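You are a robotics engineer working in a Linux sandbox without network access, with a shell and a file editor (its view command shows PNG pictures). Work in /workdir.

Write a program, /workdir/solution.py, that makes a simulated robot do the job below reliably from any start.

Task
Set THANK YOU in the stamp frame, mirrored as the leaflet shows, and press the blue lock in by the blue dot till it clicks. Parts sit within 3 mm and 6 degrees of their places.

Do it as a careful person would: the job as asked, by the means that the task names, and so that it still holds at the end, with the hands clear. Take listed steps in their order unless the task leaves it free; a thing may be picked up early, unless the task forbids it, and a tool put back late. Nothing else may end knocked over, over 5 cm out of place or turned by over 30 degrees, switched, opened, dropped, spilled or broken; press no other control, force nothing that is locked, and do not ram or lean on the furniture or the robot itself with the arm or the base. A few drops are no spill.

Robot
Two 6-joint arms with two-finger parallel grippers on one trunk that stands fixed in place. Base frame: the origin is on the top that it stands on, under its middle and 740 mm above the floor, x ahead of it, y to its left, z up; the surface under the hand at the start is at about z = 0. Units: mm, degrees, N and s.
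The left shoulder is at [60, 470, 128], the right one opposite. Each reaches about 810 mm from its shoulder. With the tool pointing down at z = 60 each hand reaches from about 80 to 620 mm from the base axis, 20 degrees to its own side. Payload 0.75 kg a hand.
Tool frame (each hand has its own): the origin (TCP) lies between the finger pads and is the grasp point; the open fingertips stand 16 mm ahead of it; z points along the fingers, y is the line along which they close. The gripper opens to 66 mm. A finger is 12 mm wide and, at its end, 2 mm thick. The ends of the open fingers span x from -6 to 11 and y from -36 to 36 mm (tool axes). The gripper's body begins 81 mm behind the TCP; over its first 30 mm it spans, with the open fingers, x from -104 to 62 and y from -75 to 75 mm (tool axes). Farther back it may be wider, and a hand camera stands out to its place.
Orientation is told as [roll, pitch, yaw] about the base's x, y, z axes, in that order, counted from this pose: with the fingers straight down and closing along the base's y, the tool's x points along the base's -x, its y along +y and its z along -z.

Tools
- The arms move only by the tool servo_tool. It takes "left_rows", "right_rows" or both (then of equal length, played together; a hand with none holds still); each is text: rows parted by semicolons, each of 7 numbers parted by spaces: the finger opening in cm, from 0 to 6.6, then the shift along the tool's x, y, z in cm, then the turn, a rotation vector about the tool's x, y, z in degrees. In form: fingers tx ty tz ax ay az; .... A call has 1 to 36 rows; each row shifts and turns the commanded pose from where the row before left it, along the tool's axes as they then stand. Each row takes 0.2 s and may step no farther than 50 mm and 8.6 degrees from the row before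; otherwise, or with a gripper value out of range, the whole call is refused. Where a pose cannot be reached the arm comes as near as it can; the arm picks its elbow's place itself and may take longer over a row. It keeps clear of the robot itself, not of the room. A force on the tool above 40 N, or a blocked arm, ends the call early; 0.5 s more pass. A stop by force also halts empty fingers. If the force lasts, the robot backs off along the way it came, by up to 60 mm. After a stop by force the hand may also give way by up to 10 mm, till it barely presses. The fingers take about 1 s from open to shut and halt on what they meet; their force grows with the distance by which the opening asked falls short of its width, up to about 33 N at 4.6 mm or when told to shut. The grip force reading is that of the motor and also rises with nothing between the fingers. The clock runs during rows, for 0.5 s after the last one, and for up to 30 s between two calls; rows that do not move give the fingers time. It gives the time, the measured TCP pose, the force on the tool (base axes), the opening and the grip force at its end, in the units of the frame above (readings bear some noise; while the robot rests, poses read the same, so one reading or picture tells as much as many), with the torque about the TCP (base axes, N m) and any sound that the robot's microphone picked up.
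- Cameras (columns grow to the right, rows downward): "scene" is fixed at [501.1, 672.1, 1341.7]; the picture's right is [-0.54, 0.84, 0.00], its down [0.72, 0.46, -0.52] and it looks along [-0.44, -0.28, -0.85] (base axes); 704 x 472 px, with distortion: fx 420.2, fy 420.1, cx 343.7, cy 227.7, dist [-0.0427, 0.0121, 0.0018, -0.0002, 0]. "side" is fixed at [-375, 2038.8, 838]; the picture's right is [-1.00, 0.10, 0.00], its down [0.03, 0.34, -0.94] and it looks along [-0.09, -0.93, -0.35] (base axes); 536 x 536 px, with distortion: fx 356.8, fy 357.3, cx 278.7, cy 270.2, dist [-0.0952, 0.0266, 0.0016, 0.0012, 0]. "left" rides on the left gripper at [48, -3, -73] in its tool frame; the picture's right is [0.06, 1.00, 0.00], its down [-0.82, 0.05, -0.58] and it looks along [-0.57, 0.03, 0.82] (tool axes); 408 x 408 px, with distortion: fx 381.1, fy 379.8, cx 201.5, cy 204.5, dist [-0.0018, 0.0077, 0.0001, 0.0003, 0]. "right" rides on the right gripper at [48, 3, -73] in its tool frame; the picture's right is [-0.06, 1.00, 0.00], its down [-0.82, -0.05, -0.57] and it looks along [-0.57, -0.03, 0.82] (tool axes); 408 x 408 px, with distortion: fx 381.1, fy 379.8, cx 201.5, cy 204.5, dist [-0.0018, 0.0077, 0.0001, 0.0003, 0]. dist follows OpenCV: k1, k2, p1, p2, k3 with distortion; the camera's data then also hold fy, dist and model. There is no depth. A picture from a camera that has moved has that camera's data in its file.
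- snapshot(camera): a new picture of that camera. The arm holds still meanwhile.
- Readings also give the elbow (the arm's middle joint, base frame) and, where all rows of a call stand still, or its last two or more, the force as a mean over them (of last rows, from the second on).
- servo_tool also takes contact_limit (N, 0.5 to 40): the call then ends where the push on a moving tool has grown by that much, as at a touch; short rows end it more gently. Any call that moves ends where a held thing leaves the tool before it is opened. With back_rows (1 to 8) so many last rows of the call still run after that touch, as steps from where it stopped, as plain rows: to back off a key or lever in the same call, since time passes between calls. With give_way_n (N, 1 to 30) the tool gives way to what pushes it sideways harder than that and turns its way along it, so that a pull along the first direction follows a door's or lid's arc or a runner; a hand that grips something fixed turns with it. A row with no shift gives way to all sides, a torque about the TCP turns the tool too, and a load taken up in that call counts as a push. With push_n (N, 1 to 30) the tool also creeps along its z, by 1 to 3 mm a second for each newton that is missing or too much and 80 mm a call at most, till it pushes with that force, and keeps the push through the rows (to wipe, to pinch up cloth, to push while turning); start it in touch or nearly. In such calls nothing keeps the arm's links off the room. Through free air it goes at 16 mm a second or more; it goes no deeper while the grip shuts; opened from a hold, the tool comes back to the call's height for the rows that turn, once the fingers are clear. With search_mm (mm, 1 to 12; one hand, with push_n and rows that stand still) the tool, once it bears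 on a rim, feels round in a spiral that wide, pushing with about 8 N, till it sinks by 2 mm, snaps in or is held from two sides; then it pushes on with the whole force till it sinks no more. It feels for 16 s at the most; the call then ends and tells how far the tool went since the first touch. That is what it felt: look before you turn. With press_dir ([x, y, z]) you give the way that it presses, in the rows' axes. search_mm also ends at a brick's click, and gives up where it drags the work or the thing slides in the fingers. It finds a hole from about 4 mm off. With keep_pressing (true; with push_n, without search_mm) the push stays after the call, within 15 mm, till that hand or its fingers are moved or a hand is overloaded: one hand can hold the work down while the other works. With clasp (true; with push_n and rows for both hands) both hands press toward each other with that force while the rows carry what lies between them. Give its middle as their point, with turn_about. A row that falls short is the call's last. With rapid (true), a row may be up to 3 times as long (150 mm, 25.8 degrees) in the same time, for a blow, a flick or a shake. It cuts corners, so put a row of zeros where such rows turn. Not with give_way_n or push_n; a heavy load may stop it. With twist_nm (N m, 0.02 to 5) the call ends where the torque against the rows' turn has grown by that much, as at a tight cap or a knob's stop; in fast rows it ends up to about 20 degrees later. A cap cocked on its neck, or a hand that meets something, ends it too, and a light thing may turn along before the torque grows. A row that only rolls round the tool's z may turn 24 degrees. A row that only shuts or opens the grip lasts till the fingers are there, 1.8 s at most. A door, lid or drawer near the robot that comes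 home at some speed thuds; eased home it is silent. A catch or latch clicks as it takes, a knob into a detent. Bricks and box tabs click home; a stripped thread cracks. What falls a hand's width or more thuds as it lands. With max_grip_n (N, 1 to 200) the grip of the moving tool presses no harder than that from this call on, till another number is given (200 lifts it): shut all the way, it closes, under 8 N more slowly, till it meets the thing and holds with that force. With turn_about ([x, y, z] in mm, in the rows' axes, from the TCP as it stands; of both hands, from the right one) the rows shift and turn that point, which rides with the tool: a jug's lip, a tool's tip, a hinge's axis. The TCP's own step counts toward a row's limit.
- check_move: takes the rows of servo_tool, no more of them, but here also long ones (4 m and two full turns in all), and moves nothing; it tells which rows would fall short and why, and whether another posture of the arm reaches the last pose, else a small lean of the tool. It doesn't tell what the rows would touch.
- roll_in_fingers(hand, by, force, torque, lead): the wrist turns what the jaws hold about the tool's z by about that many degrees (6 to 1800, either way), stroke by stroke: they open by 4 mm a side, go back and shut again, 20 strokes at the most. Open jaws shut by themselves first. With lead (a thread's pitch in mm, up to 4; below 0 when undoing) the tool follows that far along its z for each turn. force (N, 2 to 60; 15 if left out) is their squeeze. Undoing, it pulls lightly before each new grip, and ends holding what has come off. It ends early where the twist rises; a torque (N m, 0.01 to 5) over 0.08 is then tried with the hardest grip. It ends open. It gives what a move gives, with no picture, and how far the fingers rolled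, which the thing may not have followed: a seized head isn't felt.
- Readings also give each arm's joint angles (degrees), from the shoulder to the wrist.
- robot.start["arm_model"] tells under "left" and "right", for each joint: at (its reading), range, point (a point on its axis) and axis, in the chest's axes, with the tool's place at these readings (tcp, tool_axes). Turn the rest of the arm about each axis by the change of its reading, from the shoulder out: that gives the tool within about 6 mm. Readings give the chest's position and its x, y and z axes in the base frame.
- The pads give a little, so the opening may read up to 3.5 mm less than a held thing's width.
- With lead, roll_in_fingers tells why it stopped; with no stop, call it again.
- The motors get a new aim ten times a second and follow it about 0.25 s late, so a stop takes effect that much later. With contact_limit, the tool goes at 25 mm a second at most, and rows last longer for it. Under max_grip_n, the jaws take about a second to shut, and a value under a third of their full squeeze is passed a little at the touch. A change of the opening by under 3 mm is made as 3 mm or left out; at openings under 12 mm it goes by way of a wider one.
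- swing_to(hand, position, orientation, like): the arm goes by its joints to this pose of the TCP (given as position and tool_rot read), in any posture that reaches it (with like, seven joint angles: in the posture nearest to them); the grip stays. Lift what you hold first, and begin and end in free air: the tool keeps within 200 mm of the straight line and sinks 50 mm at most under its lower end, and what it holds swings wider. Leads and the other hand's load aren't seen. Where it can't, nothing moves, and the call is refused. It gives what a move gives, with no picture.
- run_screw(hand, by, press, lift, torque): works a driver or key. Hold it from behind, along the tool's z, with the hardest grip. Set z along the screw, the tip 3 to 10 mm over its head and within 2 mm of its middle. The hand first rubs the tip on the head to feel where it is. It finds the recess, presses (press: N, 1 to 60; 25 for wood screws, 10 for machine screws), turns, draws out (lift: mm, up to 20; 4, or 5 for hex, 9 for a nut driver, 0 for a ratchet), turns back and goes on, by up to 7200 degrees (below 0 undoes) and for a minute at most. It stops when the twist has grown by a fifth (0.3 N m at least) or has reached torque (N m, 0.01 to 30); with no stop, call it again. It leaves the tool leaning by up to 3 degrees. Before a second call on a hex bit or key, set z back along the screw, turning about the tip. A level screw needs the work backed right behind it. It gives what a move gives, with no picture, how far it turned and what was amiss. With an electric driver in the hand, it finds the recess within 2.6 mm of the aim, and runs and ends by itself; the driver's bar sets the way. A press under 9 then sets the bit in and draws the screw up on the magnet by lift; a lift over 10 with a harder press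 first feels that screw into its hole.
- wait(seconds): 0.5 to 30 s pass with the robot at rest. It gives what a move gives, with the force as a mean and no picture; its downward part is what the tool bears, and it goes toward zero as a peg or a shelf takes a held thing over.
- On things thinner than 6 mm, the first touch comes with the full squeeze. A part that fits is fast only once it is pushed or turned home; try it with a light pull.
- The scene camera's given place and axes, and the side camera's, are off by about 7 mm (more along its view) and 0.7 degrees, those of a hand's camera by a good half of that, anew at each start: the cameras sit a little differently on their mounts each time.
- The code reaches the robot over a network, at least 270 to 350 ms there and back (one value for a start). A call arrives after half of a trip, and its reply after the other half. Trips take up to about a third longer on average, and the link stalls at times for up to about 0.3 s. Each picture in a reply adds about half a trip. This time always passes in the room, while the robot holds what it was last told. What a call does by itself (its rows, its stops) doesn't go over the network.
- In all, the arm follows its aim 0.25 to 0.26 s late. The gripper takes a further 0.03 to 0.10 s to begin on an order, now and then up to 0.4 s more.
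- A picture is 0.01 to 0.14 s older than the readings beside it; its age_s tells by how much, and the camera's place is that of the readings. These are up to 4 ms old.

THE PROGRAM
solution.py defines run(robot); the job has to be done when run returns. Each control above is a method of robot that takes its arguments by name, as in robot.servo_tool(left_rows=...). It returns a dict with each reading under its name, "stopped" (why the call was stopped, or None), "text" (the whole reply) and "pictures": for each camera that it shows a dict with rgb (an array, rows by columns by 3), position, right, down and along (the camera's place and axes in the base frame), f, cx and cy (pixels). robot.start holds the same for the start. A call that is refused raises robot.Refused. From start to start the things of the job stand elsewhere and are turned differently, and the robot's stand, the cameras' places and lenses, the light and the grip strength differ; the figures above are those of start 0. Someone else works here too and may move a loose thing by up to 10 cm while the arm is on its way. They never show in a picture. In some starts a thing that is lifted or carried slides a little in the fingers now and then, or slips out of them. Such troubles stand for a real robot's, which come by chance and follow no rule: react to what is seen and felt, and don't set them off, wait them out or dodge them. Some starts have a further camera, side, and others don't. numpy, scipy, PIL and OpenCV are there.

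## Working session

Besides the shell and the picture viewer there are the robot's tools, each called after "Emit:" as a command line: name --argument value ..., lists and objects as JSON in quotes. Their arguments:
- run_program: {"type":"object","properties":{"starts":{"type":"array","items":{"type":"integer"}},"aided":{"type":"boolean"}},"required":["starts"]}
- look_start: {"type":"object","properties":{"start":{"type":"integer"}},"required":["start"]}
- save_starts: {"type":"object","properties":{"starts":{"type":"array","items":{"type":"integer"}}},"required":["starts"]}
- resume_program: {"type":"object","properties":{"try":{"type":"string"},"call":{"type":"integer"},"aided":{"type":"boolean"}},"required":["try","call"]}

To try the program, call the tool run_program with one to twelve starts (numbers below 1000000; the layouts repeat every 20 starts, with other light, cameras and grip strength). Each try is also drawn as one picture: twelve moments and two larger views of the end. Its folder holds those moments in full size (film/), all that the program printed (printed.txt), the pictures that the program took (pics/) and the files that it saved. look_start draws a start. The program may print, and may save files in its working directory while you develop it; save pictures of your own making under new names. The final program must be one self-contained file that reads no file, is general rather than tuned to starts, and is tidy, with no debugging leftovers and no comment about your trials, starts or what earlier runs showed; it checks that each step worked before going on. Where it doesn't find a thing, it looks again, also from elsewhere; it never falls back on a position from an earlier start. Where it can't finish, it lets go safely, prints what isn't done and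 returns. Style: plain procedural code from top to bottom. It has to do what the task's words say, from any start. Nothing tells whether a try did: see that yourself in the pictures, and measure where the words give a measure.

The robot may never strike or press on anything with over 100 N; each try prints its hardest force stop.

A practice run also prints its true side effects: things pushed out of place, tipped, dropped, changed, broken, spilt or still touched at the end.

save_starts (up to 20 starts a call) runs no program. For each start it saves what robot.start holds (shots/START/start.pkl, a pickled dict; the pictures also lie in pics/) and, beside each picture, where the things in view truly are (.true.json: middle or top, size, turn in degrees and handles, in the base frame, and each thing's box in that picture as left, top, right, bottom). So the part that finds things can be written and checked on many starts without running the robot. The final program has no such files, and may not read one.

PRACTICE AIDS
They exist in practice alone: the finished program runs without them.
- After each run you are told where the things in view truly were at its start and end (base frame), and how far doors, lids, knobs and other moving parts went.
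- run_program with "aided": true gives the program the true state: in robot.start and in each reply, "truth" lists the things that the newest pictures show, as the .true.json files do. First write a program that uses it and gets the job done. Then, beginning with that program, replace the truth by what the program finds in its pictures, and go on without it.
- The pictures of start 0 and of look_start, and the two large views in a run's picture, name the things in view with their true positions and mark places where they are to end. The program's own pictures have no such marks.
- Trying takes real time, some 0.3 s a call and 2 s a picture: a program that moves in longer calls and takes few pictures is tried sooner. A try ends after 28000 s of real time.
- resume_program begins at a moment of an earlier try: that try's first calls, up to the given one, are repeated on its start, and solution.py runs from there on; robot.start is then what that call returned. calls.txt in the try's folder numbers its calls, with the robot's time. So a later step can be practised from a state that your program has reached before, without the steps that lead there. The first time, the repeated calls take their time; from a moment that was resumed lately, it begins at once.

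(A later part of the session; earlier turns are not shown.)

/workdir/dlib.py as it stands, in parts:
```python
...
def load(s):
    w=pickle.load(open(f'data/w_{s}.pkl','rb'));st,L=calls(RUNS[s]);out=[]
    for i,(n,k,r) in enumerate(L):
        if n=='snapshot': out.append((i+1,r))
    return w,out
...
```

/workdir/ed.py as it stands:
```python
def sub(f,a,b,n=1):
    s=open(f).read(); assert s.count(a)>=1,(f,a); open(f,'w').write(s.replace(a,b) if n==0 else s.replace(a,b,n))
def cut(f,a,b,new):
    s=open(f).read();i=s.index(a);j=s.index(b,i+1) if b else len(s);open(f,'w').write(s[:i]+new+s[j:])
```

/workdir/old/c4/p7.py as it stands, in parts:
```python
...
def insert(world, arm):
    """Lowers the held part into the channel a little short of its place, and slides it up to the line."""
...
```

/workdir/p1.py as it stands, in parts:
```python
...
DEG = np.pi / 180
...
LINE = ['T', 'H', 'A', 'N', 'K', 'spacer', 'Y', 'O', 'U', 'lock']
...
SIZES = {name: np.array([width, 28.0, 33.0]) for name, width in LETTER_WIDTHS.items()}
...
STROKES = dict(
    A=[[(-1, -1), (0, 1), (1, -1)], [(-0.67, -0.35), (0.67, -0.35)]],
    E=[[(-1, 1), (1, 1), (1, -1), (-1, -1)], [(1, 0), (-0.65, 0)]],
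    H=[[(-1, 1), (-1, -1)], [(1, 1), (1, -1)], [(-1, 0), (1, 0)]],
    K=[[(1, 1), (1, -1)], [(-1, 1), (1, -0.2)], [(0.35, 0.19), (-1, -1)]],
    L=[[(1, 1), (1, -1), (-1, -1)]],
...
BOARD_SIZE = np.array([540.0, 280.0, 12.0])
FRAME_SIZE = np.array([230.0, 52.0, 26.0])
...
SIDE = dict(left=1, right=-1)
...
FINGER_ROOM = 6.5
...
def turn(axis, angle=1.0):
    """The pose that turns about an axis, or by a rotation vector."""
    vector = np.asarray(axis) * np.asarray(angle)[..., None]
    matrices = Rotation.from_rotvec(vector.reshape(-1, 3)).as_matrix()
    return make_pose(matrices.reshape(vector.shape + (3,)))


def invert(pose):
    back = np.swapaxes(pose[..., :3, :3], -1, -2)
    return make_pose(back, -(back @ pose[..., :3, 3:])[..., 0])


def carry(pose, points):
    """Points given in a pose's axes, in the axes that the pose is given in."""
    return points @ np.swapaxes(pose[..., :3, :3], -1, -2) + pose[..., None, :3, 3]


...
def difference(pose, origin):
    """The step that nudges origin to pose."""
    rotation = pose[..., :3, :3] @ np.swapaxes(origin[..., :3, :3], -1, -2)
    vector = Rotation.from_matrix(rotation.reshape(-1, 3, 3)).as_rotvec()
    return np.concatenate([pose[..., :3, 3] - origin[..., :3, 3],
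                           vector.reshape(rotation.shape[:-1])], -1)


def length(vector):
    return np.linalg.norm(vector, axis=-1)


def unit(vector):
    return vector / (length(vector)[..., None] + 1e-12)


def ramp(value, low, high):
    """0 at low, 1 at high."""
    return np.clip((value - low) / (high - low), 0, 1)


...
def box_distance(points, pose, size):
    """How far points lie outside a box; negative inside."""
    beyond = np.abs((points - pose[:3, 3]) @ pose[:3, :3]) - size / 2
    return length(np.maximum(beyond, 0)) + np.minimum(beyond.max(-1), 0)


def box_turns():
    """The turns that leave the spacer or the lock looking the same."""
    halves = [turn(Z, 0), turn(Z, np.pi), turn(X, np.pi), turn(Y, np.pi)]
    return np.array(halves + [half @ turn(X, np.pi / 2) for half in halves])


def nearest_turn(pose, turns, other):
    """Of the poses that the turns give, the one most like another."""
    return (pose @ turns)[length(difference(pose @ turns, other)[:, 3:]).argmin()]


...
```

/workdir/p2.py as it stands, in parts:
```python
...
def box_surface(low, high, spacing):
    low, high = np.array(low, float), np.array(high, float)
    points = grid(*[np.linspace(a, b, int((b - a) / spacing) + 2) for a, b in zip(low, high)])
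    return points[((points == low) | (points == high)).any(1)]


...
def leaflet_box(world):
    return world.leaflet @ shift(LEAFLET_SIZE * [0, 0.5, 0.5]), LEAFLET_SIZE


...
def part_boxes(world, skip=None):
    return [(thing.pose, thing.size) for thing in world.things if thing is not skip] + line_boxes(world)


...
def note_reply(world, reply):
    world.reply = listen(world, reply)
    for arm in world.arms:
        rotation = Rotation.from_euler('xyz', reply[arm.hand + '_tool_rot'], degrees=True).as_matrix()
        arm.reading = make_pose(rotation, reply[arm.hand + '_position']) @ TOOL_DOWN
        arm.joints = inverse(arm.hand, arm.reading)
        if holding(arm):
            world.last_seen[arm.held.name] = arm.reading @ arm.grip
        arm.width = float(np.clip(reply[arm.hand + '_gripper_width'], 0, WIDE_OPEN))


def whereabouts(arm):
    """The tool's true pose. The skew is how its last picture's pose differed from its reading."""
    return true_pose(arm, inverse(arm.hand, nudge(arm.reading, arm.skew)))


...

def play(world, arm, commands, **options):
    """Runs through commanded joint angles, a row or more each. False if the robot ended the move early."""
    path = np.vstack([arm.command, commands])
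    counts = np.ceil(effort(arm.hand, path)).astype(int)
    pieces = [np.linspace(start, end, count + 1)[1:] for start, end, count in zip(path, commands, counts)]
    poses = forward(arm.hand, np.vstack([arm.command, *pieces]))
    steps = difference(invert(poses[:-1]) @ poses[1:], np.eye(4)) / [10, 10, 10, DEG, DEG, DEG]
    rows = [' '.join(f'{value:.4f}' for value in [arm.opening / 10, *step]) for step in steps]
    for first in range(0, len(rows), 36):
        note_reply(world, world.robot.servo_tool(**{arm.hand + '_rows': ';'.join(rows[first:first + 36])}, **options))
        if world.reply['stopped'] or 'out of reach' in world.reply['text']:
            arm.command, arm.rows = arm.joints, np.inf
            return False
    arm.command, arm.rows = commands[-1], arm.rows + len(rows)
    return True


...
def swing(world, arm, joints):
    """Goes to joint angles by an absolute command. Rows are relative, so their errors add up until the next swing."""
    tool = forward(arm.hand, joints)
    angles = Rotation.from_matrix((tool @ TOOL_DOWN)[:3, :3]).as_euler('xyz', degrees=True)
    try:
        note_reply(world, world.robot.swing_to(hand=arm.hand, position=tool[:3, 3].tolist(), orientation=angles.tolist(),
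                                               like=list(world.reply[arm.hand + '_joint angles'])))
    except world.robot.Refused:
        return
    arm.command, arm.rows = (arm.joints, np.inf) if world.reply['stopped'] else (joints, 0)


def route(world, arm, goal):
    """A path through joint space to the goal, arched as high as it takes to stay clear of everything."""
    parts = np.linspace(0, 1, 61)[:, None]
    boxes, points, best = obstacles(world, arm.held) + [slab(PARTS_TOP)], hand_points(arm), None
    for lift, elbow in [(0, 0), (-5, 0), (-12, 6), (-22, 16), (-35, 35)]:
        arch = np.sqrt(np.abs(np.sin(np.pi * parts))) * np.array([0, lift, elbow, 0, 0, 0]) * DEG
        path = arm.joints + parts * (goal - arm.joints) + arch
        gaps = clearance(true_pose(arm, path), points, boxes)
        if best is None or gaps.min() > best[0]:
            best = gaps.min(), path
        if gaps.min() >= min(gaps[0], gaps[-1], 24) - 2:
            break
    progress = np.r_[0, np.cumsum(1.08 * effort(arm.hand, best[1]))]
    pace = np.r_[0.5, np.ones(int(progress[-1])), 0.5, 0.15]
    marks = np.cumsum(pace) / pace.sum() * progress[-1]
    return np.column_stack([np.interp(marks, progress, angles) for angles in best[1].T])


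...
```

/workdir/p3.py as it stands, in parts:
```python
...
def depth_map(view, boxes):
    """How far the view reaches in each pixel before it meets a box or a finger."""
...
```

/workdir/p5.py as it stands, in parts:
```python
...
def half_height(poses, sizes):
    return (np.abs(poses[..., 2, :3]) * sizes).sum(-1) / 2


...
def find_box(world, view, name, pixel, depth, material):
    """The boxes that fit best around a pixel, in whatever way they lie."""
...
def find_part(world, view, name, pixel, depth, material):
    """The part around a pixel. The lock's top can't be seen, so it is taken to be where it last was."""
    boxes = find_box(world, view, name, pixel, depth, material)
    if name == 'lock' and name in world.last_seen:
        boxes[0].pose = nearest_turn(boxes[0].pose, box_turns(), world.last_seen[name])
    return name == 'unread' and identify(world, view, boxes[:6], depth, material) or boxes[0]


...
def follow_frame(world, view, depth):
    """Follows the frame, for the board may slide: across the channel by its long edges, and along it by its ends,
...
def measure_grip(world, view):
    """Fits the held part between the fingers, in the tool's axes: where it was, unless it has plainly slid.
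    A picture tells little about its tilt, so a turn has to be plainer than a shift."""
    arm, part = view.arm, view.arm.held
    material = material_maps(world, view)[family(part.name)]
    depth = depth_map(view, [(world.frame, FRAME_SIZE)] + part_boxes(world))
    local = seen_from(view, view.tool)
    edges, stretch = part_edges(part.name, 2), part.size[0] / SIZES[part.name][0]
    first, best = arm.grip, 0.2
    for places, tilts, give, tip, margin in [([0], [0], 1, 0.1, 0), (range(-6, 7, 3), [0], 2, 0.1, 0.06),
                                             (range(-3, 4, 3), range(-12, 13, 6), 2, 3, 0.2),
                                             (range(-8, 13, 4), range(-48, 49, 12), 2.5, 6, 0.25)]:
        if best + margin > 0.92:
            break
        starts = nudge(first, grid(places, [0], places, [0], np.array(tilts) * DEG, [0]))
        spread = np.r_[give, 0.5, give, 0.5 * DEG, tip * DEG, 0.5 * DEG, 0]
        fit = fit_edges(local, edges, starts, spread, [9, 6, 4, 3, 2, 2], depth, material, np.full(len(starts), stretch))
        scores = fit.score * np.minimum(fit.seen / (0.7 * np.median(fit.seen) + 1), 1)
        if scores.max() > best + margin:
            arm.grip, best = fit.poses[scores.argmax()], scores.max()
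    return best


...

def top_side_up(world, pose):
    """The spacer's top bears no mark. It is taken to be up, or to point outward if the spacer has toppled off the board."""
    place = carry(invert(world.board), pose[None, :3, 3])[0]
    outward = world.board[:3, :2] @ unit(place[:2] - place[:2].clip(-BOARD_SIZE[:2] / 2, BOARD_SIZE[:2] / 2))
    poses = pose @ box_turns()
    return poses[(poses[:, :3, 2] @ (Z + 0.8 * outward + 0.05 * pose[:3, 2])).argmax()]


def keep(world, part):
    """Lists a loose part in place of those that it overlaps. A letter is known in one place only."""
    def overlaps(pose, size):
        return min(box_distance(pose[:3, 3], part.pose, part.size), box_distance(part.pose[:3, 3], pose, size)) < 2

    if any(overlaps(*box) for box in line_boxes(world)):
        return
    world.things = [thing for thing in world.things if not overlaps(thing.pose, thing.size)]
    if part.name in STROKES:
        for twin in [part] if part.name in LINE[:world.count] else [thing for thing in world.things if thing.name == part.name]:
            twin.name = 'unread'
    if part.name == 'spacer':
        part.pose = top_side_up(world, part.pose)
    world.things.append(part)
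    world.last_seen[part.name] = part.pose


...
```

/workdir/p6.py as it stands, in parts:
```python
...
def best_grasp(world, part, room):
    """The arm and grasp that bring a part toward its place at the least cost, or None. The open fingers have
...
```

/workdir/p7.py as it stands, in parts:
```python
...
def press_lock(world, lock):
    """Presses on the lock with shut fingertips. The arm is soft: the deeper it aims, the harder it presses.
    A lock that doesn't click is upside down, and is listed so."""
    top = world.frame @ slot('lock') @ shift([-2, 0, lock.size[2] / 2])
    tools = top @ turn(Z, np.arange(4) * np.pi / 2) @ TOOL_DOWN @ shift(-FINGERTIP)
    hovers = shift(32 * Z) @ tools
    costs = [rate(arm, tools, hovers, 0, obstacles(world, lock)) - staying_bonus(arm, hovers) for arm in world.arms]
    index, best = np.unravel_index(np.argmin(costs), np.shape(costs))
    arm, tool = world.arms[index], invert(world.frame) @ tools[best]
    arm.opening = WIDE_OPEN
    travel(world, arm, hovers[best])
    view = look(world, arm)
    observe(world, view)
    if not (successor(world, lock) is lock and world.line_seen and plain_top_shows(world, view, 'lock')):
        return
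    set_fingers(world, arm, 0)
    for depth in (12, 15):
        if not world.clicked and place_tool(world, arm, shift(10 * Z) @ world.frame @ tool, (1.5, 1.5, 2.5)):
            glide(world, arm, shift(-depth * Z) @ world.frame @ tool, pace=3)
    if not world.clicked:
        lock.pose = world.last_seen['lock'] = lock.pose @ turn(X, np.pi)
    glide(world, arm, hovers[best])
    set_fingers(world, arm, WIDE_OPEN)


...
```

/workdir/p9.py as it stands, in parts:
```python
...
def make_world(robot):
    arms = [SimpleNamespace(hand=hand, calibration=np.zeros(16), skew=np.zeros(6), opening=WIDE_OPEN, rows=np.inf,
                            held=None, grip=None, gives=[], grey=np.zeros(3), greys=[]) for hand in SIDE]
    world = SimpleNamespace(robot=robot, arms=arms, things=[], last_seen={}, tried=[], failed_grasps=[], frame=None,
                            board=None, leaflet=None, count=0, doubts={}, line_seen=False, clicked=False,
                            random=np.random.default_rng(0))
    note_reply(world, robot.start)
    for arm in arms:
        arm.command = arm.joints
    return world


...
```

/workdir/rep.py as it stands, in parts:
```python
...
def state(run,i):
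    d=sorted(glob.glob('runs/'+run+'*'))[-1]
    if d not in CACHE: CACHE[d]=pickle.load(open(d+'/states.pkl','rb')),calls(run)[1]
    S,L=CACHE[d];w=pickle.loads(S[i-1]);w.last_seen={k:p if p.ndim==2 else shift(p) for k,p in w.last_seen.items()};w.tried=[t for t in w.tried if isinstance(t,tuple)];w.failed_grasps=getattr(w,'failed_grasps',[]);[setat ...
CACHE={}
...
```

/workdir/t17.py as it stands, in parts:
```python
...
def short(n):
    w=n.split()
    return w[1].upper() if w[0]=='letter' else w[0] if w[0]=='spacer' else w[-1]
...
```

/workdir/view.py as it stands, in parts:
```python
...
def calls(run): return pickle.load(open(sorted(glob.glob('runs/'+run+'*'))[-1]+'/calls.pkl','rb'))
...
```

View /workdir/v/a.png

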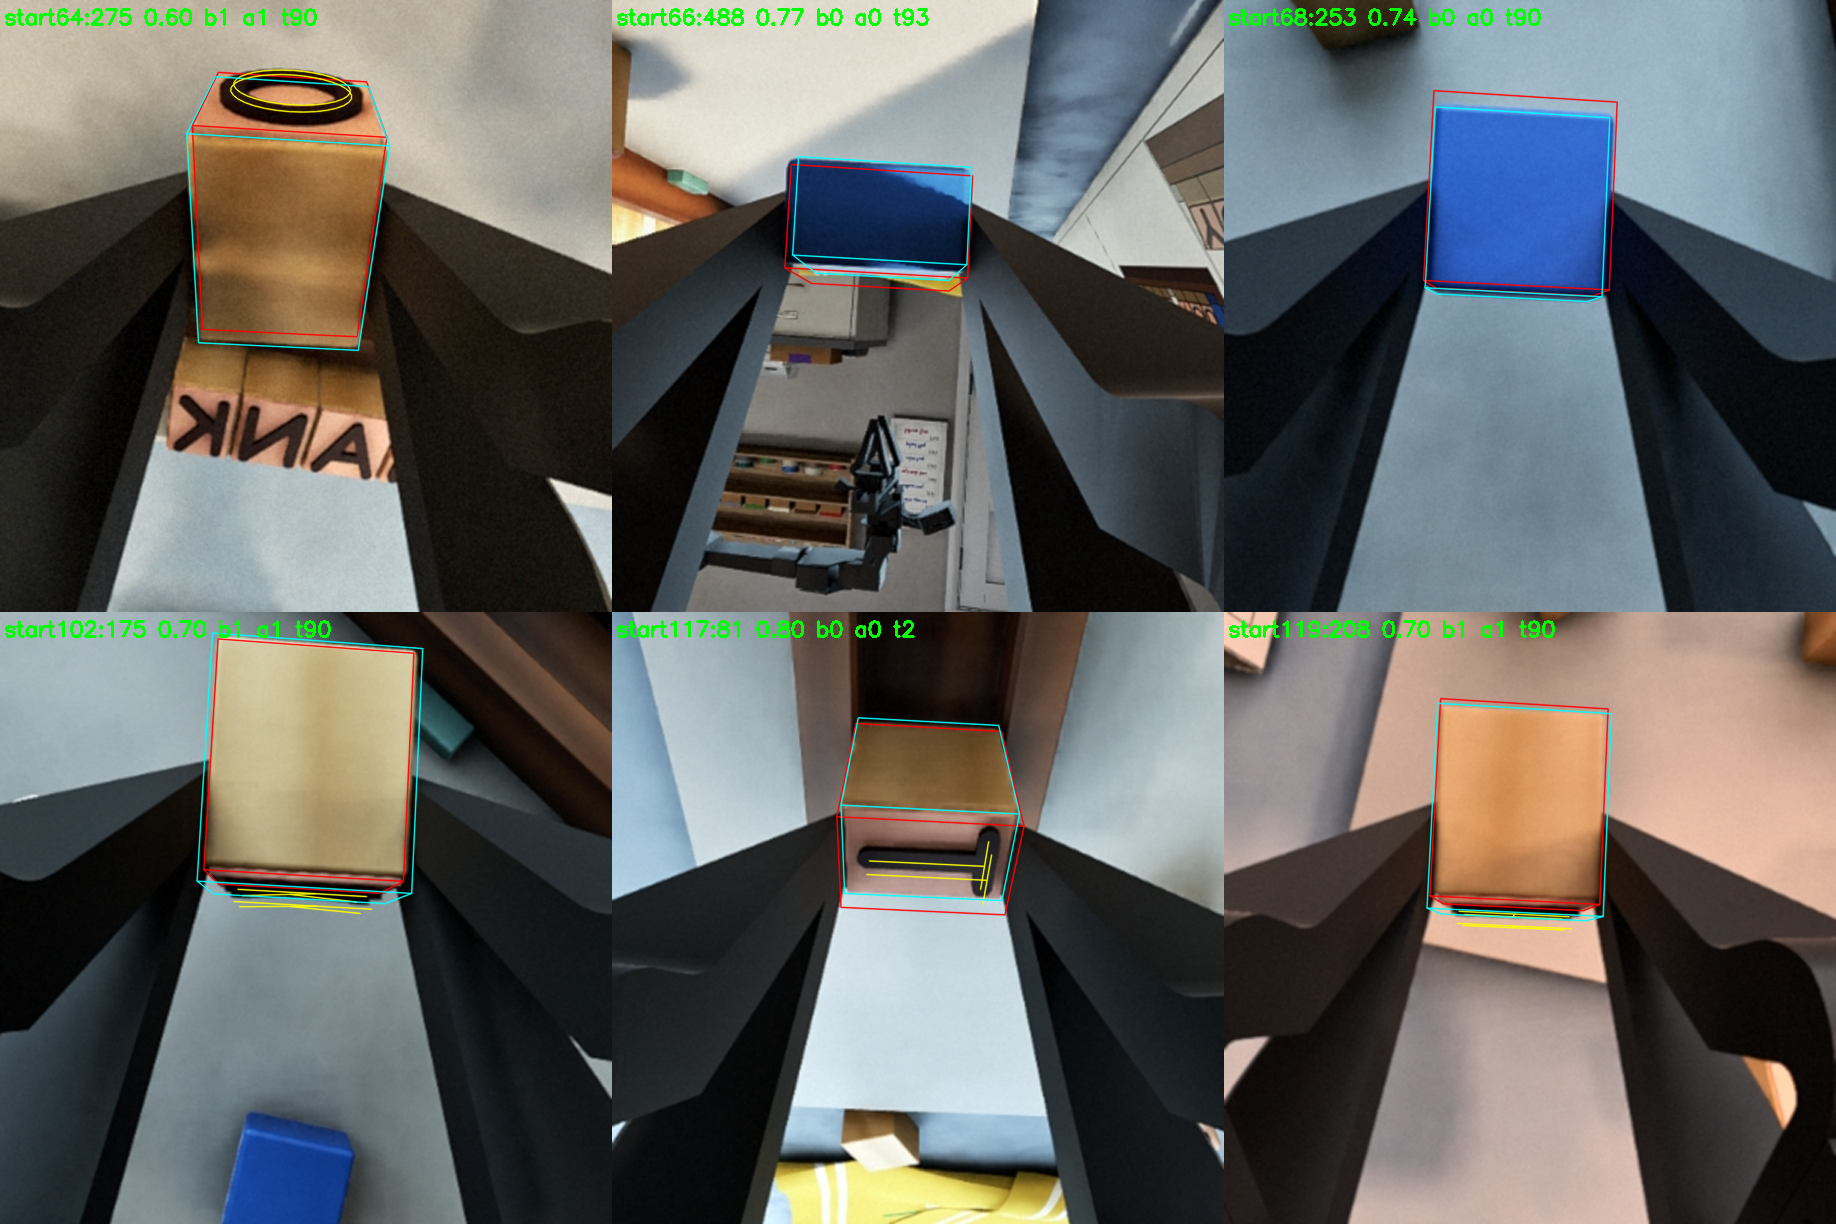

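```bash
cd /workdir && cat ed.py | head -20; cat > /tmp/e.py <<'EOF'
import sys; sys.path.insert(0,'/workdir')
from ed import *
sub('p5.py',"range(-48, 49, 12), 2.5, 6, 0.25)]:","range(-48, 49, 12), 2.5, 6, 0.35)]:")
sub('p5.py',"""        scores = fit.score * np.minimum(fit.seen / (0.7 * np.median(fit.seen) + 1), 1)
        if scores""","""        scores = fit.score * np.minimum(fit.seen / (0.7 * np.median(fit.seen) + 1), 1)
        scores -= 0.06 * ramp(length((fit.poses - first)[:, :3, 3]), 5, 10)
        if scores""")
sub('p5.py','''    """The part around a pixel. The lock's top can't be seen, so it is taken to be where it last was."""
    boxes = find_box(world, view, name, pixel, depth, material)
    if name == 'lock' and name in world.last_seen:
        boxes[0].pose = nearest_turn(boxes[0].pose, box_turns(), world.last_seen[name])
''','''    """The part around a pixel: a letter if one can be read, and else the box that fits best."""
    boxes = find_box(world, view, name, pixel, depth, material)
''')
cut('p5.py','def top_side_up','def keep','''def with_top(world, part):
    """The pose of the spacer or the lock, whose tops bear no mark. One that lies as the hand left it keeps its top.
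    Else the lock's is taken to be where it last was, and the spacer's to be up, or outward if it fell off the board."""
    if part.name in world.last_held:
        pose = nearest_turn(part.pose, box_turns(), world.last_held[part.name])
        if length(difference(pose, world.last_held[part.name])[3:]) < 40 * DEG:
            return pose
    if part.name == 'lock':
        return nearest_turn(part.pose, box_turns(), world.last_seen.get('lock', part.pose))
    place = carry(invert(world.board), part.pose[None, :3, 3])[0, :2]
    outward = world.board[:3, :2] @ unit(place - place.clip(-BOARD_SIZE[:2] / 2, BOARD_SIZE[:2] / 2))
    poses = part.pose @ box_turns()
    return poses[(poses[:, :3, 2] @ (Z + 0.8 * outward + 0.05 * part.pose[:3, 2])).argmax()]


''')
sub('p5.py',"""    if part.name == 'spacer':
        part.pose = top_side_up(world, part.pose)
""","""    if part.name in ('spacer', 'lock'):
        part.pose = with_top(world, part)
""")
sub('p2.py',"world.last_seen[arm.held.name] = arm.reading @ arm.grip","world.last_seen[arm.held.name] = world.last_held[arm.held.name] = arm.reading @ arm.grip")
sub('p7.py',"lock.pose = world.last_seen['lock'] = lock.pose @ turn(X, np.pi)","lock.pose = world.last_seen['lock'] = world.last_held['lock'] = lock.pose @ turn(X, np.pi)")
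sub('p9.py',"""things=[], last_seen={}, tried=[], failed_grasps=[], frame=None,
                            board=None, leaflet=None, count=0, doubts={}, line_seen=False, clicked=False,
                            random=np.random.default_rng(0))""","""things=[], last_seen={}, last_held={}, tried=[], failed_grasps=[],
                            frame=None, board=None, leaflet=None, count=0, doubts={}, line_seen=False, clicked=False,
                            random=np.random.default_rng(0))""")
sub('rep.py',"w.failed_grasps=getattr(w,'failed_grasps',[]);","w.failed_grasps=getattr(w,'failed_grasps',[]);w.last_held=getattr(w,'last_held',{});")
EOF
python /tmp/e.py && ./build.sh && grep -n "def with_top" -A 18 p5.py && grep -n "last_seen\|last_held" p*.py dev*.py | cut -c1-170
```

```text
def sub(f,a,b,n=1):
    s=open(f).read(); assert s.count(a)>=1,(f,a); open(f,'w').write(s.replace(a,b) if n==0 else s.replace(a,b,n))
def cut(f,a,b,new):
    s=open(f).read();i=s.index(a);j=s.index(b,i+1) if b else len(s);open(f,'w').write(s[:i]+new+s[j:])
366:def with_top(world, part):
367-    """The pose of the spacer or the lock, whose tops bear no mark. One that lies as the hand left it keeps its top.
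368-    Else the lock's is taken to be where it last was, and the spacer's to be up, or outward if it fell off the board."""
369-    if part.name in world.last_held:
370-        pose = nearest_turn(part.pose, box_turns(), world.last_held[part.name])
371-        if length(difference(pose, world.last_held[part.name])[3:]) < 40 * DEG:
372-            return pose
373-    if part.name == 'lock':
374-        return nearest_turn(part.pose, box_turns(), world.last_seen.get('lock', part.pose))
375-    place = carry(invert(world.board), part.pose[None, :3, 3])[0, :2]
376-    outward = world.board[:3, :2] @ unit(place - place.clip(-BOARD_SIZE[:2] / 2, BOARD_SIZE[:2] / 2))
377-    poses = part.pose @ box_turns()
378-    return poses[(poses[:, :3, 2] @ (Z + 0.8 * outward + 0.05 * part.pose[:3, 2])).argmax()]
379-
380-
381-def keep(world, part):
382-    """Lists a loose part in place of those that it overlaps. A letter is known in one place only."""
383-    def overlaps(pose, size):
384-        return min(box_distance(pose[:3, 3], part.pose, part.size), box_distance(part.pose[:3, 3], pose, size)) < 2
p2.py:114:            world.last_seen[arm.held.name] = world.last_held[arm.held.name] = arm.reading @ arm.grip
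p5.py:369:    if part.name in world.last_held:
p5.py:370:        pose = nearest_turn(part.pose, box_turns(), world.last_held[part.name])
p5.py:371:        if length(difference(pose, world.last_held[part.name])[3:]) < 40 * DEG:
p5.py:374:        return nearest_turn(part.pose, box_turns(), world.last_seen.get('lock', part.pose))
p5.py:395:    world.last_seen[part.name] = part.pose
p7.py:185:        lock.pose = world.last_seen['lock'] = world.last_held['lock'] = lock.pose @ turn(X, np.pi)
p9.py:30:    start = world.last_seen.get(name, world.board)[:3, 3]
p9.py:98:    world = SimpleNamespace(robot=robot, arms=arms, things=[], last_seen={}, last_held={}, tried=[], failed_grasps=[],
```

```bash
cd /workdir && cat > t26.py <<'EOF'
# t26.py N seed : random layouts like the shown ones; how often is there no grasp?
from rep import *
import json
def gap(a,b):
    pa=carry(a.pose,box_surface(-a.size/2,a.size/2,4));return box_distance(pa,b.pose,b.size).min()
def one(seed):
    w=pickle.loads(pickle.load(open('runs/019_start100/states.pkl','rb'))[63]);w.last_held={};w.whim=np.zeros(500)
    rng=np.random.default_rng(seed);w.things=[t for t in w.things if t.name in 'ELW'];assert len(w.things)==3
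    off=w.frame[:3,3]-[280,30,25]
    for name in LINE:
        while 1:
            p=np.array([rng.uniform(190,525),rng.uniform(-270,330),0])+off*[1,1,0]
            face=turn(Y,np.pi/2) if name=='lock' else np.eye(4)
            loc=carry(invert(w.board),p[None])[0,:2];edge=(np.abs(loc)-BOARD_SIZE[:2]/2).max()
            if edge>0 and name in STROKES and rng.random()<.6: face=[turn(X,np.pi/2),turn(X,-np.pi/2),turn(Y,np.pi/2),turn(Y,-np.pi/2)][rng.integers(4)]
            pose=turn(Z,rng.uniform(0,6.28))@face;pose[:3,3]=p;pose[2,3]=(edge<0)*12+half_height(pose,SIZES[name])
            t=SimpleNamespace(name=name,pose=pose,size=SIZES[name],score=.8)
            solids=[(w.frame,FRAME_SIZE+[22,22,0]),leaflet_box(w)]+[(w.board,BOARD_SIZE)]*int(edge>0)
            if all(gap(t,SimpleNamespace(pose=a,size=b))>1 for a,b in solids) and all(gap(t,o)>float(sys.argv[2]) for o in w.things): break
        w.things.append(t)
    out=[]
    for k,name in enumerate(LINE):
        w.count=k;t=[t for t in w.things if t.name==name][0]
        g=best_grasp(w,t,FINGER_ROOM);h=g or best_grasp(w,t,FINGER_ROOM/2)
        if g is None: out.append((seed,name,h is not None,(t.pose[:3,3]-off).round(),t.pose[2,:3].round(1),sorted((round(gap(t,o)),o.name) for o in w.things if o is not t)[:2]))
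        w.things.remove(t) if 0 else None;w.things=[o for o in w.things if o is not t]
    return out
from multiprocessing import Pool
R=sum(Pool(2).map(one,range(int(sys.argv[1]))),[])
print(len(R),'tight,',sum(not r[2] for r in R),'none')
for r in R: print(*r)
EOF
cat > t27.py <<'EOF'
# smallest gaps between parts in the 20 layouts
import json,glob,itertools,numpy as np
o=[]
for s in range(20):
    T={}
    for f in glob.glob('shots/%d/pics/*.true.json'%s)+glob.glob('shots/%d/*.true.json'%s):
        j=json.load(open(f));j=j['things'] if isinstance(j,dict) else j
        for x in j:
            if 'block' in x['name'] or 'lock' in x['name']: T[x['name']]=np.array(x['centre'][:2])
    o.append(int(min(np.linalg.norm(T[a]-T[b]) for a,b in itertools.combinations(T,2))))
print(sorted(o))
EOF
python t27.py; time timeout 560 python t26.py 60 4 2>&1 | tail -40
```

```text
[34, 40, 40, 40, 42, 43, 44, 44, 45, 45, 46, 47, 47, 49, 51, 52, 56, 56, 58, 70]
multiprocessing.pool.RemoteTraceback: 
"""
Traceback (most recent call last):
  File "/workdir/t26.py", line 7, in one
    w=pickle.loads(pickle.load(open('runs/019_start100/states.pkl','rb'))[63]);w.last_held={};w.whim=np.zeros(500)
                   ~~~~~~~~~~~~~~~~~~~~~~~~~~~~~~~~~~~~~~~~~~~~~~~~~~~~~~^^^^
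KeyError: 63
"""

The above exception was the direct cause of the following exception:

Traceback (most recent call last):
  File "/workdir/t26.py", line 29, in <module>
    R=sum(Pool(2).map(one,range(int(sys.argv[1]))),[])
          ~~~~~~~~~~~^^^^^^^^^^^^^^^^^^^^^^^^^^^^^
KeyError: 63
real	0m0.433s
user	0m0.532s
sys	0m0.089s
```

```bash
cd /workdir && sed -i "s/w=pickle.loads(pickle.load(open('runs\/019_start100\/states.pkl','rb'))\[63\])/S=pickle.load(open('runs\/019_start100\/states.pkl','rb'));w=pickle.loads(S[min(k for k in S if k>=64)])/" t26.py && time timeout 560 python t26.py 60 4 2>&1 | tail -40
```

```text
0 tight, 0 none
real	2m13.579s
user	4m6.075s
sys	0m4.024s
```

```bash
cd /workdir && grep -l REFUSED runs/01[6-9]*/dbg.txt | head; grep -h REFUSED runs/01[6-9]*/dbg.txt | cut -c1-200 | head -5; grep -n "shows_frame" p*.py dev*.py | cut -c1-160; cat devhooks.py | cut -c1-220; cat > t28.py <<'EOF'
# t28.py GLOB.. : things that jumped while nobody held them
from rep import *
from t17 import short
for g in sys.argv[1:]:
  for d in sorted(glob.glob('runs/'+g+'*')):
    L=calls(d[5:])[1];last={};shut=-1;o=[]
    for i,l in enumerate(L):
        if not isinstance(l[2],dict) or 'truth' not in l[2]: continue
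        if min(l[2]['left_gripper_width'],l[2]['right_gripper_width'])<34 and max(l[2]['left_gripper_force'],l[2]['right_gripper_force'])>15: shut=i
        if l[0]!='snapshot': continue
        for x in l[2]['truth']:
            n=short(x['name']);c=np.array(x['centre'])
            if n in last and length(c-last[n][1])>20 and (last[n][0]>shut or n in ('frame','board','leaflet','E','L','W')): o.append('%s@%d %dmm'%(n,i+1,length(c-last[n][1])))
            last[n]=i,c
    if o: print(d[5:],o)
EOF
timeout 550 python t28.py 017 018 019
```

```text
p5.py:401:    view.shows_frame = follow_frame(world, view, depth_map(view, part_boxes(world) + load))
p5.py:402:    if view.shows_frame:
_U = np.array([1, 1, 1, DEG, DEG, DEG])
def _t(p): return 'None' if p is None else '%s%s ln%.0f s%.2f' % (p.name, p.pose[:3, 3].round(1), np.degrees(lean(p.pose)), p.score)
def _pre(name, before):
    f = globals()[name]
    def g(*a, **k):
        before(*a, **k); return f(*a, **k)
    globals()[name] = g
_STATES = {}
def _state(w, *a):
    r, w.robot = w.robot, None
    rep, w.reply = w.reply, {k: v for k, v in w.reply.items() if k != 'pictures'}
    _STATES[len(_LOG)] = _pk.dumps(w); w.robot = r; w.reply = rep
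    _pk.dump(_STATES, open('states.pkl', 'wb')) if a and a[0] == 'save' else None
_WORLD = []
_wrap('make_world', lambda r, robot: _WORLD.append(r))
_save0 = _save
def _save(robot):
    _save0(robot); _pk.dump(_STATES, open('states.pkl', 'wb'))
_pre('look', _state)
_wrap('sight_landmark', lambda r, w, v, lm: r or dbg('not seen', lm))
_wrap('move_joints', lambda r, w, a, j: dbg('  travel', a.hand, np.degrees(j).round(0), 'err', np.degrees(a.joints - j).round(1), 'tcp', a.reading[:3, 3].round(0)))
_wrap('glide', lambda r, w, a, t, **k: dbg('    glide', (t @ shift(FINGERTIP))[:3, 3].round(0), 'miss', (difference(whereabouts(a) @ shift(FINGERTIP), t @ shift(FINGERTIP)) / _U).round(1), 'F', np.round(w.reply[a.hand + 
_wrap('swing', lambda r, w, a, j: dbg('  swing', a.hand, 'err', np.degrees(a.joints - j).round(1)))
_wrap('survey', lambda r, w: dbg('SURVEY', '; '.join(_t(t) for t in w.things)))
_pre('work_on', lambda w, n, k: (_state(w), dbg('WORK', n, k, _t(known(w, n)), 't=%.0f' % w.reply['time_s'])))
_pre('search', lambda w, n, k: dbg('SEARCH', n))
_wrap('examine', lambda r, w, t: dbg('EXAMINED', _t(t), '->', _t(successor(w, t))))
_wrap('best_grasp', lambda r, w, p, m: dbg('  grasp', _t(p), 'NONE' if r is None else '%s ax%d tilt %.0f c%.1f d%.1f s%.1f off %s' % (r.arm.hand, closing_axis(r.grip), np.degrees(np.arccos(-(p.pose @ invert(r.grip))[2, 2
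_wrap('set_fingers', lambda r, w, a, o: dbg('  fingers %.0f -> %.1f' % (o, a.width)))
_mg = measure_grip
def measure_grip(w, v):
    g = v.arm.grip; r = _mg(w, v); dbg('  grip %.2f' % r, 'change', (difference(v.arm.grip, g) / _U).round(1), 'at', (v.arm.grip[:3, 3] - FINGERTIP).round(1), 'w', v.arm.width); return r
_rf = follow_frame
def follow_frame(w, v, d):
    g = w.frame; r = _rf(w, v, d); c = (difference(w.frame, g) / _U)[[0, 1, 2, 5]].round(1)
    if np.abs(c).max() > 1.2: dbg('  frame', r, c)
    return r
_wrap('line_up', lambda r, w, a: dbg('  line_up', r, (difference(invert(w.frame) @ whereabouts(a) @ a.grip, slot(a.held.name)) / _U).round(1)))
_pre('press_lock', lambda w, l: dbg('PRESS'))
_wrap('set_in_channel', lambda r, w, a: dbg('  ENTER', r))
_pre('put_down', lambda w, a, p: dbg('  PUT', p[:3, 3].round(0), 'turns %.1f' % turns_left(a.held.name, p)))
_wrap('as_it_hangs', lambda r, a, s: dbg('  AS IT HANGS'))
_wrap('let_go', lambda r, w, a, *p: dbg('  RELEASED count', w.count, w.doubts if any(w.doubts.values()) else ''))
_wrap('pick_up', lambda r, w, p: r is None and dbg('  PICK FAILED'))Traceback (most recent call last):
  File "/workdir/t28.py", line 9, in <module>
    if min(l[2]['left_gripper_width'],l[2]['right_gripper_width'])<34 and max(l[2]['left_gripper_force'],l[2]['right_gripper_force'])>15: shut=i
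           ~~~~^^^^^^^^^^^^^^^^^^^^^^
KeyError: 'left_gripper_width'
```

```bash
cd /workdir && sed -i "s/if min(l\[2\]\['left_gripper_width'\]/if l[0]!='snapshot' and min(l[2]['left_gripper_width']/" t28.py && timeout 550 python t28.py 017 018 019
```

```text
017_start47 ['A@85 95mm']
017_start56 ['U@267 87mm']
017_start59 ['K@218 79mm']
018_start64 ['H@90 59mm']
018_start68 ['U@129 97mm']
018_start70 ['N@132 80mm']
018_start74 ['Y@93 83mm']
019_start100 ['Y@186 53mm']
019_start101 ['N@127 51mm']
019_start106 ['K@148 94mm']
019_start115 ['H@89 94mm']
```

```bash
cd /workdir && for d in runs/01[6-9]*; do echo -n "$(grep -c 'not seen 0' $d/dbg.txt)/$(grep -c 'not seen 1' $d/dbg.txt) "; done; echo; grep -h "STOPPED" runs/01[89]*/dbg.txt | cut -c1-200 | head; grep -h "heard" runs/01[89]*/dbg.txt | sed 's/^\[[0-9]*\]//' | cut -c1-150 | sort | uniq -c | sort -rn | head; grep -h -i "reach\|left the\|slip" runs/01[89]*/dbg.txt | sed 's/^\[[0-9]*\]//' | cut -c1-230 | head
```

```text
0/0 0/0 0/0 0/0 0/0 0/0 0/0 0/0 0/0 0/0 0/0 0/0 0/0 0/0 0/0 0/0 0/0 0/0 1/0 0/0 0/0 0/0 0/0 0/0 0/0 0/0 0/0 0/0 0/0 0/0 0/0 0/0 0/0 0/0 0/0 0/0 0/0 0/0 0/0 0/0 
     24  servo_tool   ['heard: snap']
 servo_tool   ["right hand out of reach, approached as far as the arm can: row 1 (row 1: the arm can't take that pose from this posture; short by 0.0 mm and 3.0 degrees)"]
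```

```bash
cd /workdir && grep -H "STOPPED\|thud" runs/01[1-7]*/dbg.txt | sed 's/^runs\///; s/\/dbg.txt//' | cut -c1-250 | head -30
```

```text
015_start43:[469] servo_tool STOPPED stopped in row 13 (left hand): the force on the tool passed its limit at 45 N (the readings are from after the stop); the commanded pose is now the measured one ['stops so far: 1, the hardest at 45 N', 'stopped in
015_start43:[480] servo_tool STOPPED stopped in row 12 (left hand): the force on the tool passed its limit at 45 N (the readings are from after the stop); the commanded pose is now the measured one ['stops so far: 2, the hardest at 45 N', 'stopped in
015_start43:[484] servo_tool STOPPED stopped in row 15 (left hand): the force on the tool passed its limit at 49 N (the readings are from after the stop); the commanded pose is now the measured one ['stops so far: 3, the hardest at 49 N', 'stopped in
015_start43:[496] servo_tool STOPPED stopped in row 12 (left hand): the force on the tool passed its limit at 46 N (the readings are from after the stop); the commanded pose is now the measured one ['stops so far: 4, the hardest at 49 N', 'stopped in
015_start43:[499] servo_tool STOPPED stopped in row 15 (left hand): the force on the tool passed its limit at 49 N (the readings are from after the stop); the commanded pose is now the measured one ['stops so far: 5, the hardest at 49 N', 'stopped in
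015_start43:[510] servo_tool STOPPED stopped in row 12 (left hand): the force on the tool passed its limit at 44 N (the readings are from after the stop); the commanded pose is now the measured one ['stops so far: 6, the hardest at 49 N', 'stopped in
015_start43:[513] servo_tool STOPPED stopped in row 15 (left hand): the force on the tool passed its limit at 48 N (the readings are from after the stop); the commanded pose is now the measured one ['stops so far: 7, the hardest at 49 N', 'stopped in
015_start43:[524] servo_tool STOPPED stopped in row 12 (left hand): the force on the tool passed its limit at 44 N (the readings are from after the stop); the commanded pose is now the measured one ['stops so far: 8, the hardest at 49 N', 'stopped in
015_start43:[527] servo_tool STOPPED stopped in row 14 (left hand): the force on the tool passed its limit at 48 N (the readings are from after the stop); the commanded pose is now the measured one ['stops so far: 9, the hardest at 49 N', 'stopped in
015_start43:[539] servo_tool STOPPED stopped in row 12 (left hand): the force on the tool passed its limit at 47 N (the readings are from after the stop); the commanded pose is now the measured one ['stops so far: 10, the hardest at 49 N', 'stopped i
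015_start43:[552] servo_tool STOPPED stopped in row 12 (left hand): the force on the tool passed its limit at 45 N (the readings are from after the stop); the commanded pose is now the measured one ['stops so far: 11, the hardest at 49 N', 'stopped i
015_start43:[555] servo_tool STOPPED stopped in row 15 (left hand): the force on the tool passed its limit at 49 N (the readings are from after the stop); the commanded pose is now the measured one ['stops so far: 12, the hardest at 49 N', 'stopped i
015_start43:[566] servo_tool STOPPED stopped in row 11 (left hand): the force on the tool passed its limit at 47 N (the readings are from after the stop); the commanded pose is now the measured one ['stops so far: 13, the hardest at 49 N', 'stopped i
015_start43:[569] servo_tool STOPPED stopped in row 15 (left hand): the force on the tool passed its limit at 48 N (the readings are from after the stop); the commanded pose is now the measured one ['stops so far: 14, the hardest at 49 N', 'stopped i
015_start43:[580] servo_tool STOPPED stopped in row 12 (left hand): the force on the tool passed its limit at 44 N (the readings are from after the stop); the commanded pose is now the measured one ['stops so far: 15, the hardest at 49 N', 'stopped i
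015_start43:[584] servo_tool STOPPED stopped in row 15 (left hand): the force on the tool passed its limit at 48 N (the readings are from after the stop); the commanded pose is now the measured one ['stops so far: 16, the hardest at 49 N', 'stopped i
015_start43:[595] servo_tool STOPPED stopped in row 12 (left hand): the force on the tool passed its limit at 45 N (the readings are from after the stop); the commanded pose is now the measured one ['stops so far: 17, the hardest at 49 N', 'stopped i
015_start43:[598] servo_tool STOPPED stopped in row 15 (left hand): the force on the tool passed its limit at 48 N (the readings are from after the stop); the commanded pose is now the measured one ['stops so far: 18, the hardest at 49 N', 'stopped i
015_start43:[609] servo_tool STOPPED stopped in row 12 (left hand): the force on the tool passed its limit at 47 N (the readings are from after the stop); the commanded pose is now the measured one ['stops so far: 19, the hardest at 49 N', 'stopped i
015_start43:[612] servo_tool STOPPED stopped in row 15 (left hand): the force on the tool passed its limit at 48 N (the readings are from after the stop); the commanded pose is now the measured one ['stops so far: 20, the hardest at 49 N', 'stopped i
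015_start43:[623] servo_tool STOPPED stopped in row 12 (left hand): the force on the tool passed its limit at 45 N (the readings are from after the stop); the commanded pose is now the measured one ['stops so far: 21, the hardest at 49 N', 'stopped i
015_start43:[627] servo_tool STOPPED stopped in row 15 (left hand): the force on the tool passed its limit at 48 N (the readings are from after the stop); the commanded pose is now the measured one ['stops so far: 22, the hardest at 49 N', 'stopped i
017_start52:[329] servo_tool STOPPED stopped in row 11 (left hand): the force on the tool passed its limit at 44 N (the readings are from after the stop); the commanded pose is now the measured one ['stops so far: 1, the hardest at 44 N', 'stopped in
017_start54:[190] servo_tool STOPPED stopped in row 4 (right hand): the force on the tool passed its limit at 40 N (the readings are from after the stop); the commanded pose is now the measured one ['stops so far: 1, the hardest at 40 N', 'stopped in
017_start54:[395] servo_tool STOPPED stopped in row 3 (right hand): the force on the tool passed its limit at 40 N (the readings are from after the stop); the commanded pose is now the measured one ['stops so far: 2, the hardest at 40 N', 'stopped in
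017_start54:[684] servo_tool STOPPED stopped in row 3 (right hand): the force on the tool passed its limit at 40 N (the readings are from after the stop); the commanded pose is now the measured one ['stops so far: 3, the hardest at 40 N', 'stopped in
017_start54:[685] swing_to STOPPED stopped (right hand): the force on the tool passed its limit at 40 N (the readings are from after the stop); the commanded pose is now the measured one ['stops so far: 4, the hardest at 40 N', 'stopped (right hand):
017_start54:[686] servo_tool STOPPED stopped in row 3 (right hand): the force on the tool passed its limit at 40 N (the readings are from after the stop); the commanded pose is now the measured one ['stops so far: 5, the hardest at 40 N', 'stopped in
017_start55:[177] servo_tool STOPPED stopped in row 23 (right hand): the force on the tool passed its limit at 40 N (the readings are from after the stop); the commanded pose is now the measured one ['stops so far: 1, the hardest at 40 N', 'stopped i
017_start55:[179] servo_tool STOPPED stopped in row 4 (right hand): the force on the tool passed its limit at 40 N (the readings are from after the stop); the commanded pose is now the measured one ['stops so far: 2, the hardest at 40 N', 'stopped in
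```

```bash
cd /workdir && grep -H "STOPPED\|thud" runs/01[1-9]*/dbg.txt | grep -v "passed its limit" | sed 's/^runs\///; s/\/dbg.txt//' | cut -c1-250 | head -20; echo ---; cat > t29.py <<'EOF'
# t29.py GLOB.. : the fingers' width fell to near 0 in a call that did not shut them (a slip), or was near 0 after shutting
from rep import *
for g in sys.argv[1:]:
  for d in sorted(glob.glob('runs/'+g+'*')):
    try: L=calls(d[5:])[1]
    except Exception: continue
    o=[];prev={}
    for i,l in enumerate(L):
        if l[0]=='snapshot' or not isinstance(l[2],dict): continue
        for h in SIDE:
            w=l[2][h+'_gripper_width'];f=l[2][h+'_gripper_force']
            if h in prev and prev[h][1]>15 and prev[h][0]>8 and w<prev[h][0]-3: o.append('%s@%d %.0f->%.0f'%(h,i+1,prev[h][0],w))
            prev[h]=w,f
    if o: print(d[5:],o)
EOF
timeout 550 python t29.py 01
```

```text
017_start61:[335] servo_tool STOPPED stopped in row 6 (left hand): the held thing left the tool; the commanded pose is now the measured one ['stopped in row 6 (left hand): the held thing left the tool; the commanded pose is now the measured one']
---
011_start40 ['left@149 33->0']
017_start61 ['left@335 27->0']
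```

```bash
cd /workdir && cat > /tmp/e.py <<'EOF'
import sys; sys.path.insert(0,'/workdir')
from ed import *
sub('p2.py',"""        note_reply(world, world.robot.servo_tool(**{arm.hand + '_rows': ';'.join(rows[first:first + 36])}, **options))
        if world.reply['stopped'] or 'out of reach' in world.reply['text']:
            arm.command""","""        went = order(world, world.robot.servo_tool, **{arm.hand + '_rows': ';'.join(rows[first:first + 36])})
        if not went or 'out of reach' in world.reply['text']:
            arm.command""")
sub('p2.py',"def play(world, arm, commands, **options):","def play(world, arm, commands):")
sub('p2.py',"def whereabouts(arm):",'''def order(world, control, **arguments):
    """Calls one of the robot's controls. False if the call was refused or stopped."""
    try:
        note_reply(world, control(**arguments))
    except world.robot.Refused:
        return False
    return not world.reply['stopped']


def whereabouts(arm):''')
cut('p2.py',"    try:\n        note_reply(world, world.robot.swing_to","def route","""    went = order(world, world.robot.swing_to, hand=arm.hand, position=tool[:3, 3].tolist(), orientation=angles.tolist(),
                 like=list(world.reply[arm.hand + '_joint angles']))
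    arm.command, arm.rows = (joints, 0) if went else (arm.joints, np.inf)


""")
sub('p5.py',"""    view.shows_frame = follow_frame(world, view, depth_map(view, part_boxes(world) + load))
    if view.shows_frame:
""","""    if follow_frame(world, view, depth_map(view, part_boxes(world) + load)):
""")
EOF
grep -n "play(" p*.py | cut -c1-140; python /tmp/e.py && sed -n '/^def order/,/^def route/p' p2.py
```

```text
p2.py:130:def play(world, arm, commands, **options):
p2.py:159:    return play(world, arm, path - middle + senses * half + further)
p2.py:164:    play(world, arm, arm.command[None])
def order(world, control, **arguments):
    """Calls one of the robot's controls. False if the call was refused or stopped."""
    try:
        note_reply(world, control(**arguments))
    except world.robot.Refused:
        return False
    return not world.reply['stopped']


def whereabouts(arm):
    """The tool's true pose. The skew is how its last picture's pose differed from its reading."""
    return true_pose(arm, inverse(arm.hand, nudge(arm.reading, arm.skew)))


def effort(hand, path):
    """How many rows each step of a path through joint space needs."""
    poses = forward(hand, path)
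    steps = difference(poses[1:], poses[:-1])
    return np.maximum(length(steps[:, :3]) / 47, length(steps[:, 3:]) / (8.2 * DEG)) + 1e-6


def play(world, arm, commands):
    """Runs through commanded joint angles, a row or more each. False if the robot ended the move early."""
    path = np.vstack([arm.command, commands])
    counts = np.ceil(effort(arm.hand, path)).astype(int)
    pieces = [np.linspace(start, end, count + 1)[1:] for start, end, count in zip(path, commands, counts)]
    poses = forward(arm.hand, np.vstack([arm.command, *pieces]))
    steps = difference(invert(poses[:-1]) @ poses[1:], np.eye(4)) / [10, 10, 10, DEG, DEG, DEG]
    rows = [' '.join(f'{value:.4f}' for value in [arm.opening / 10, *step]) for step in steps]
    for first in range(0, len(rows), 36):
        went = order(world, world.robot.servo_tool, **{arm.hand + '_rows': ';'.join(rows[first:first + 36])})
        if not went or 'out of reach' in world.reply['text']:
            arm.command, arm.rows = arm.joints, np.inf
            return False
    arm.command, arm.rows = commands[-1], arm.rows + len(rows)
    return True


def drive(world, arm, path):
    """Takes the readings along a path. Each joint is led across its friction band a row before it has to turn,
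    and one that is stuck beyond the band keeps some of that further lead for its first few degrees."""
    path = np.vstack([arm.joints, path])
    middle, half = friction_band(path)
    lead = arm.command - arm.joints + middle[0]
    senses = [np.clip(lead / half[0], -1, 1)]
    stuck = np.clip(lead - senses[0] * half[0], -0.5 * DEG, 0.5 * DEG)
    for step in np.diff(path, axis=0):
        senses.append(np.clip(senses[-1] + step / (0.05 * DEG), -1, 1))
    senses = np.array(senses[1:] + senses[-1:])
    further = stuck * (stuck * senses > 0) * np.exp(-np.abs(path - path[0]) / (2 * DEG))
    return play(world, arm, path - middle + senses * half + further)


def set_fingers(world, arm, opening):
    arm.opening = opening
    play(world, arm, arm.command[None])


def swing(world, arm, joints):
    """Goes to joint angles by an absolute command. Rows are relative, so their errors add up until the next swing."""
    tool = forward(arm.hand, joints)
    angles = Rotation.from_matrix((tool @ TOOL_DOWN)[:3, :3]).as_euler('xyz', degrees=True)
    went = order(world, world.robot.swing_to, hand=arm.hand, position=tool[:3, 3].tolist(), orientation=angles.tolist(),
                 like=list(world.reply[arm.hand + '_joint angles']))
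    arm.command, arm.rows = (joints, 0) if went else (arm.joints, np.inf)


def route(world, arm, goal):
```

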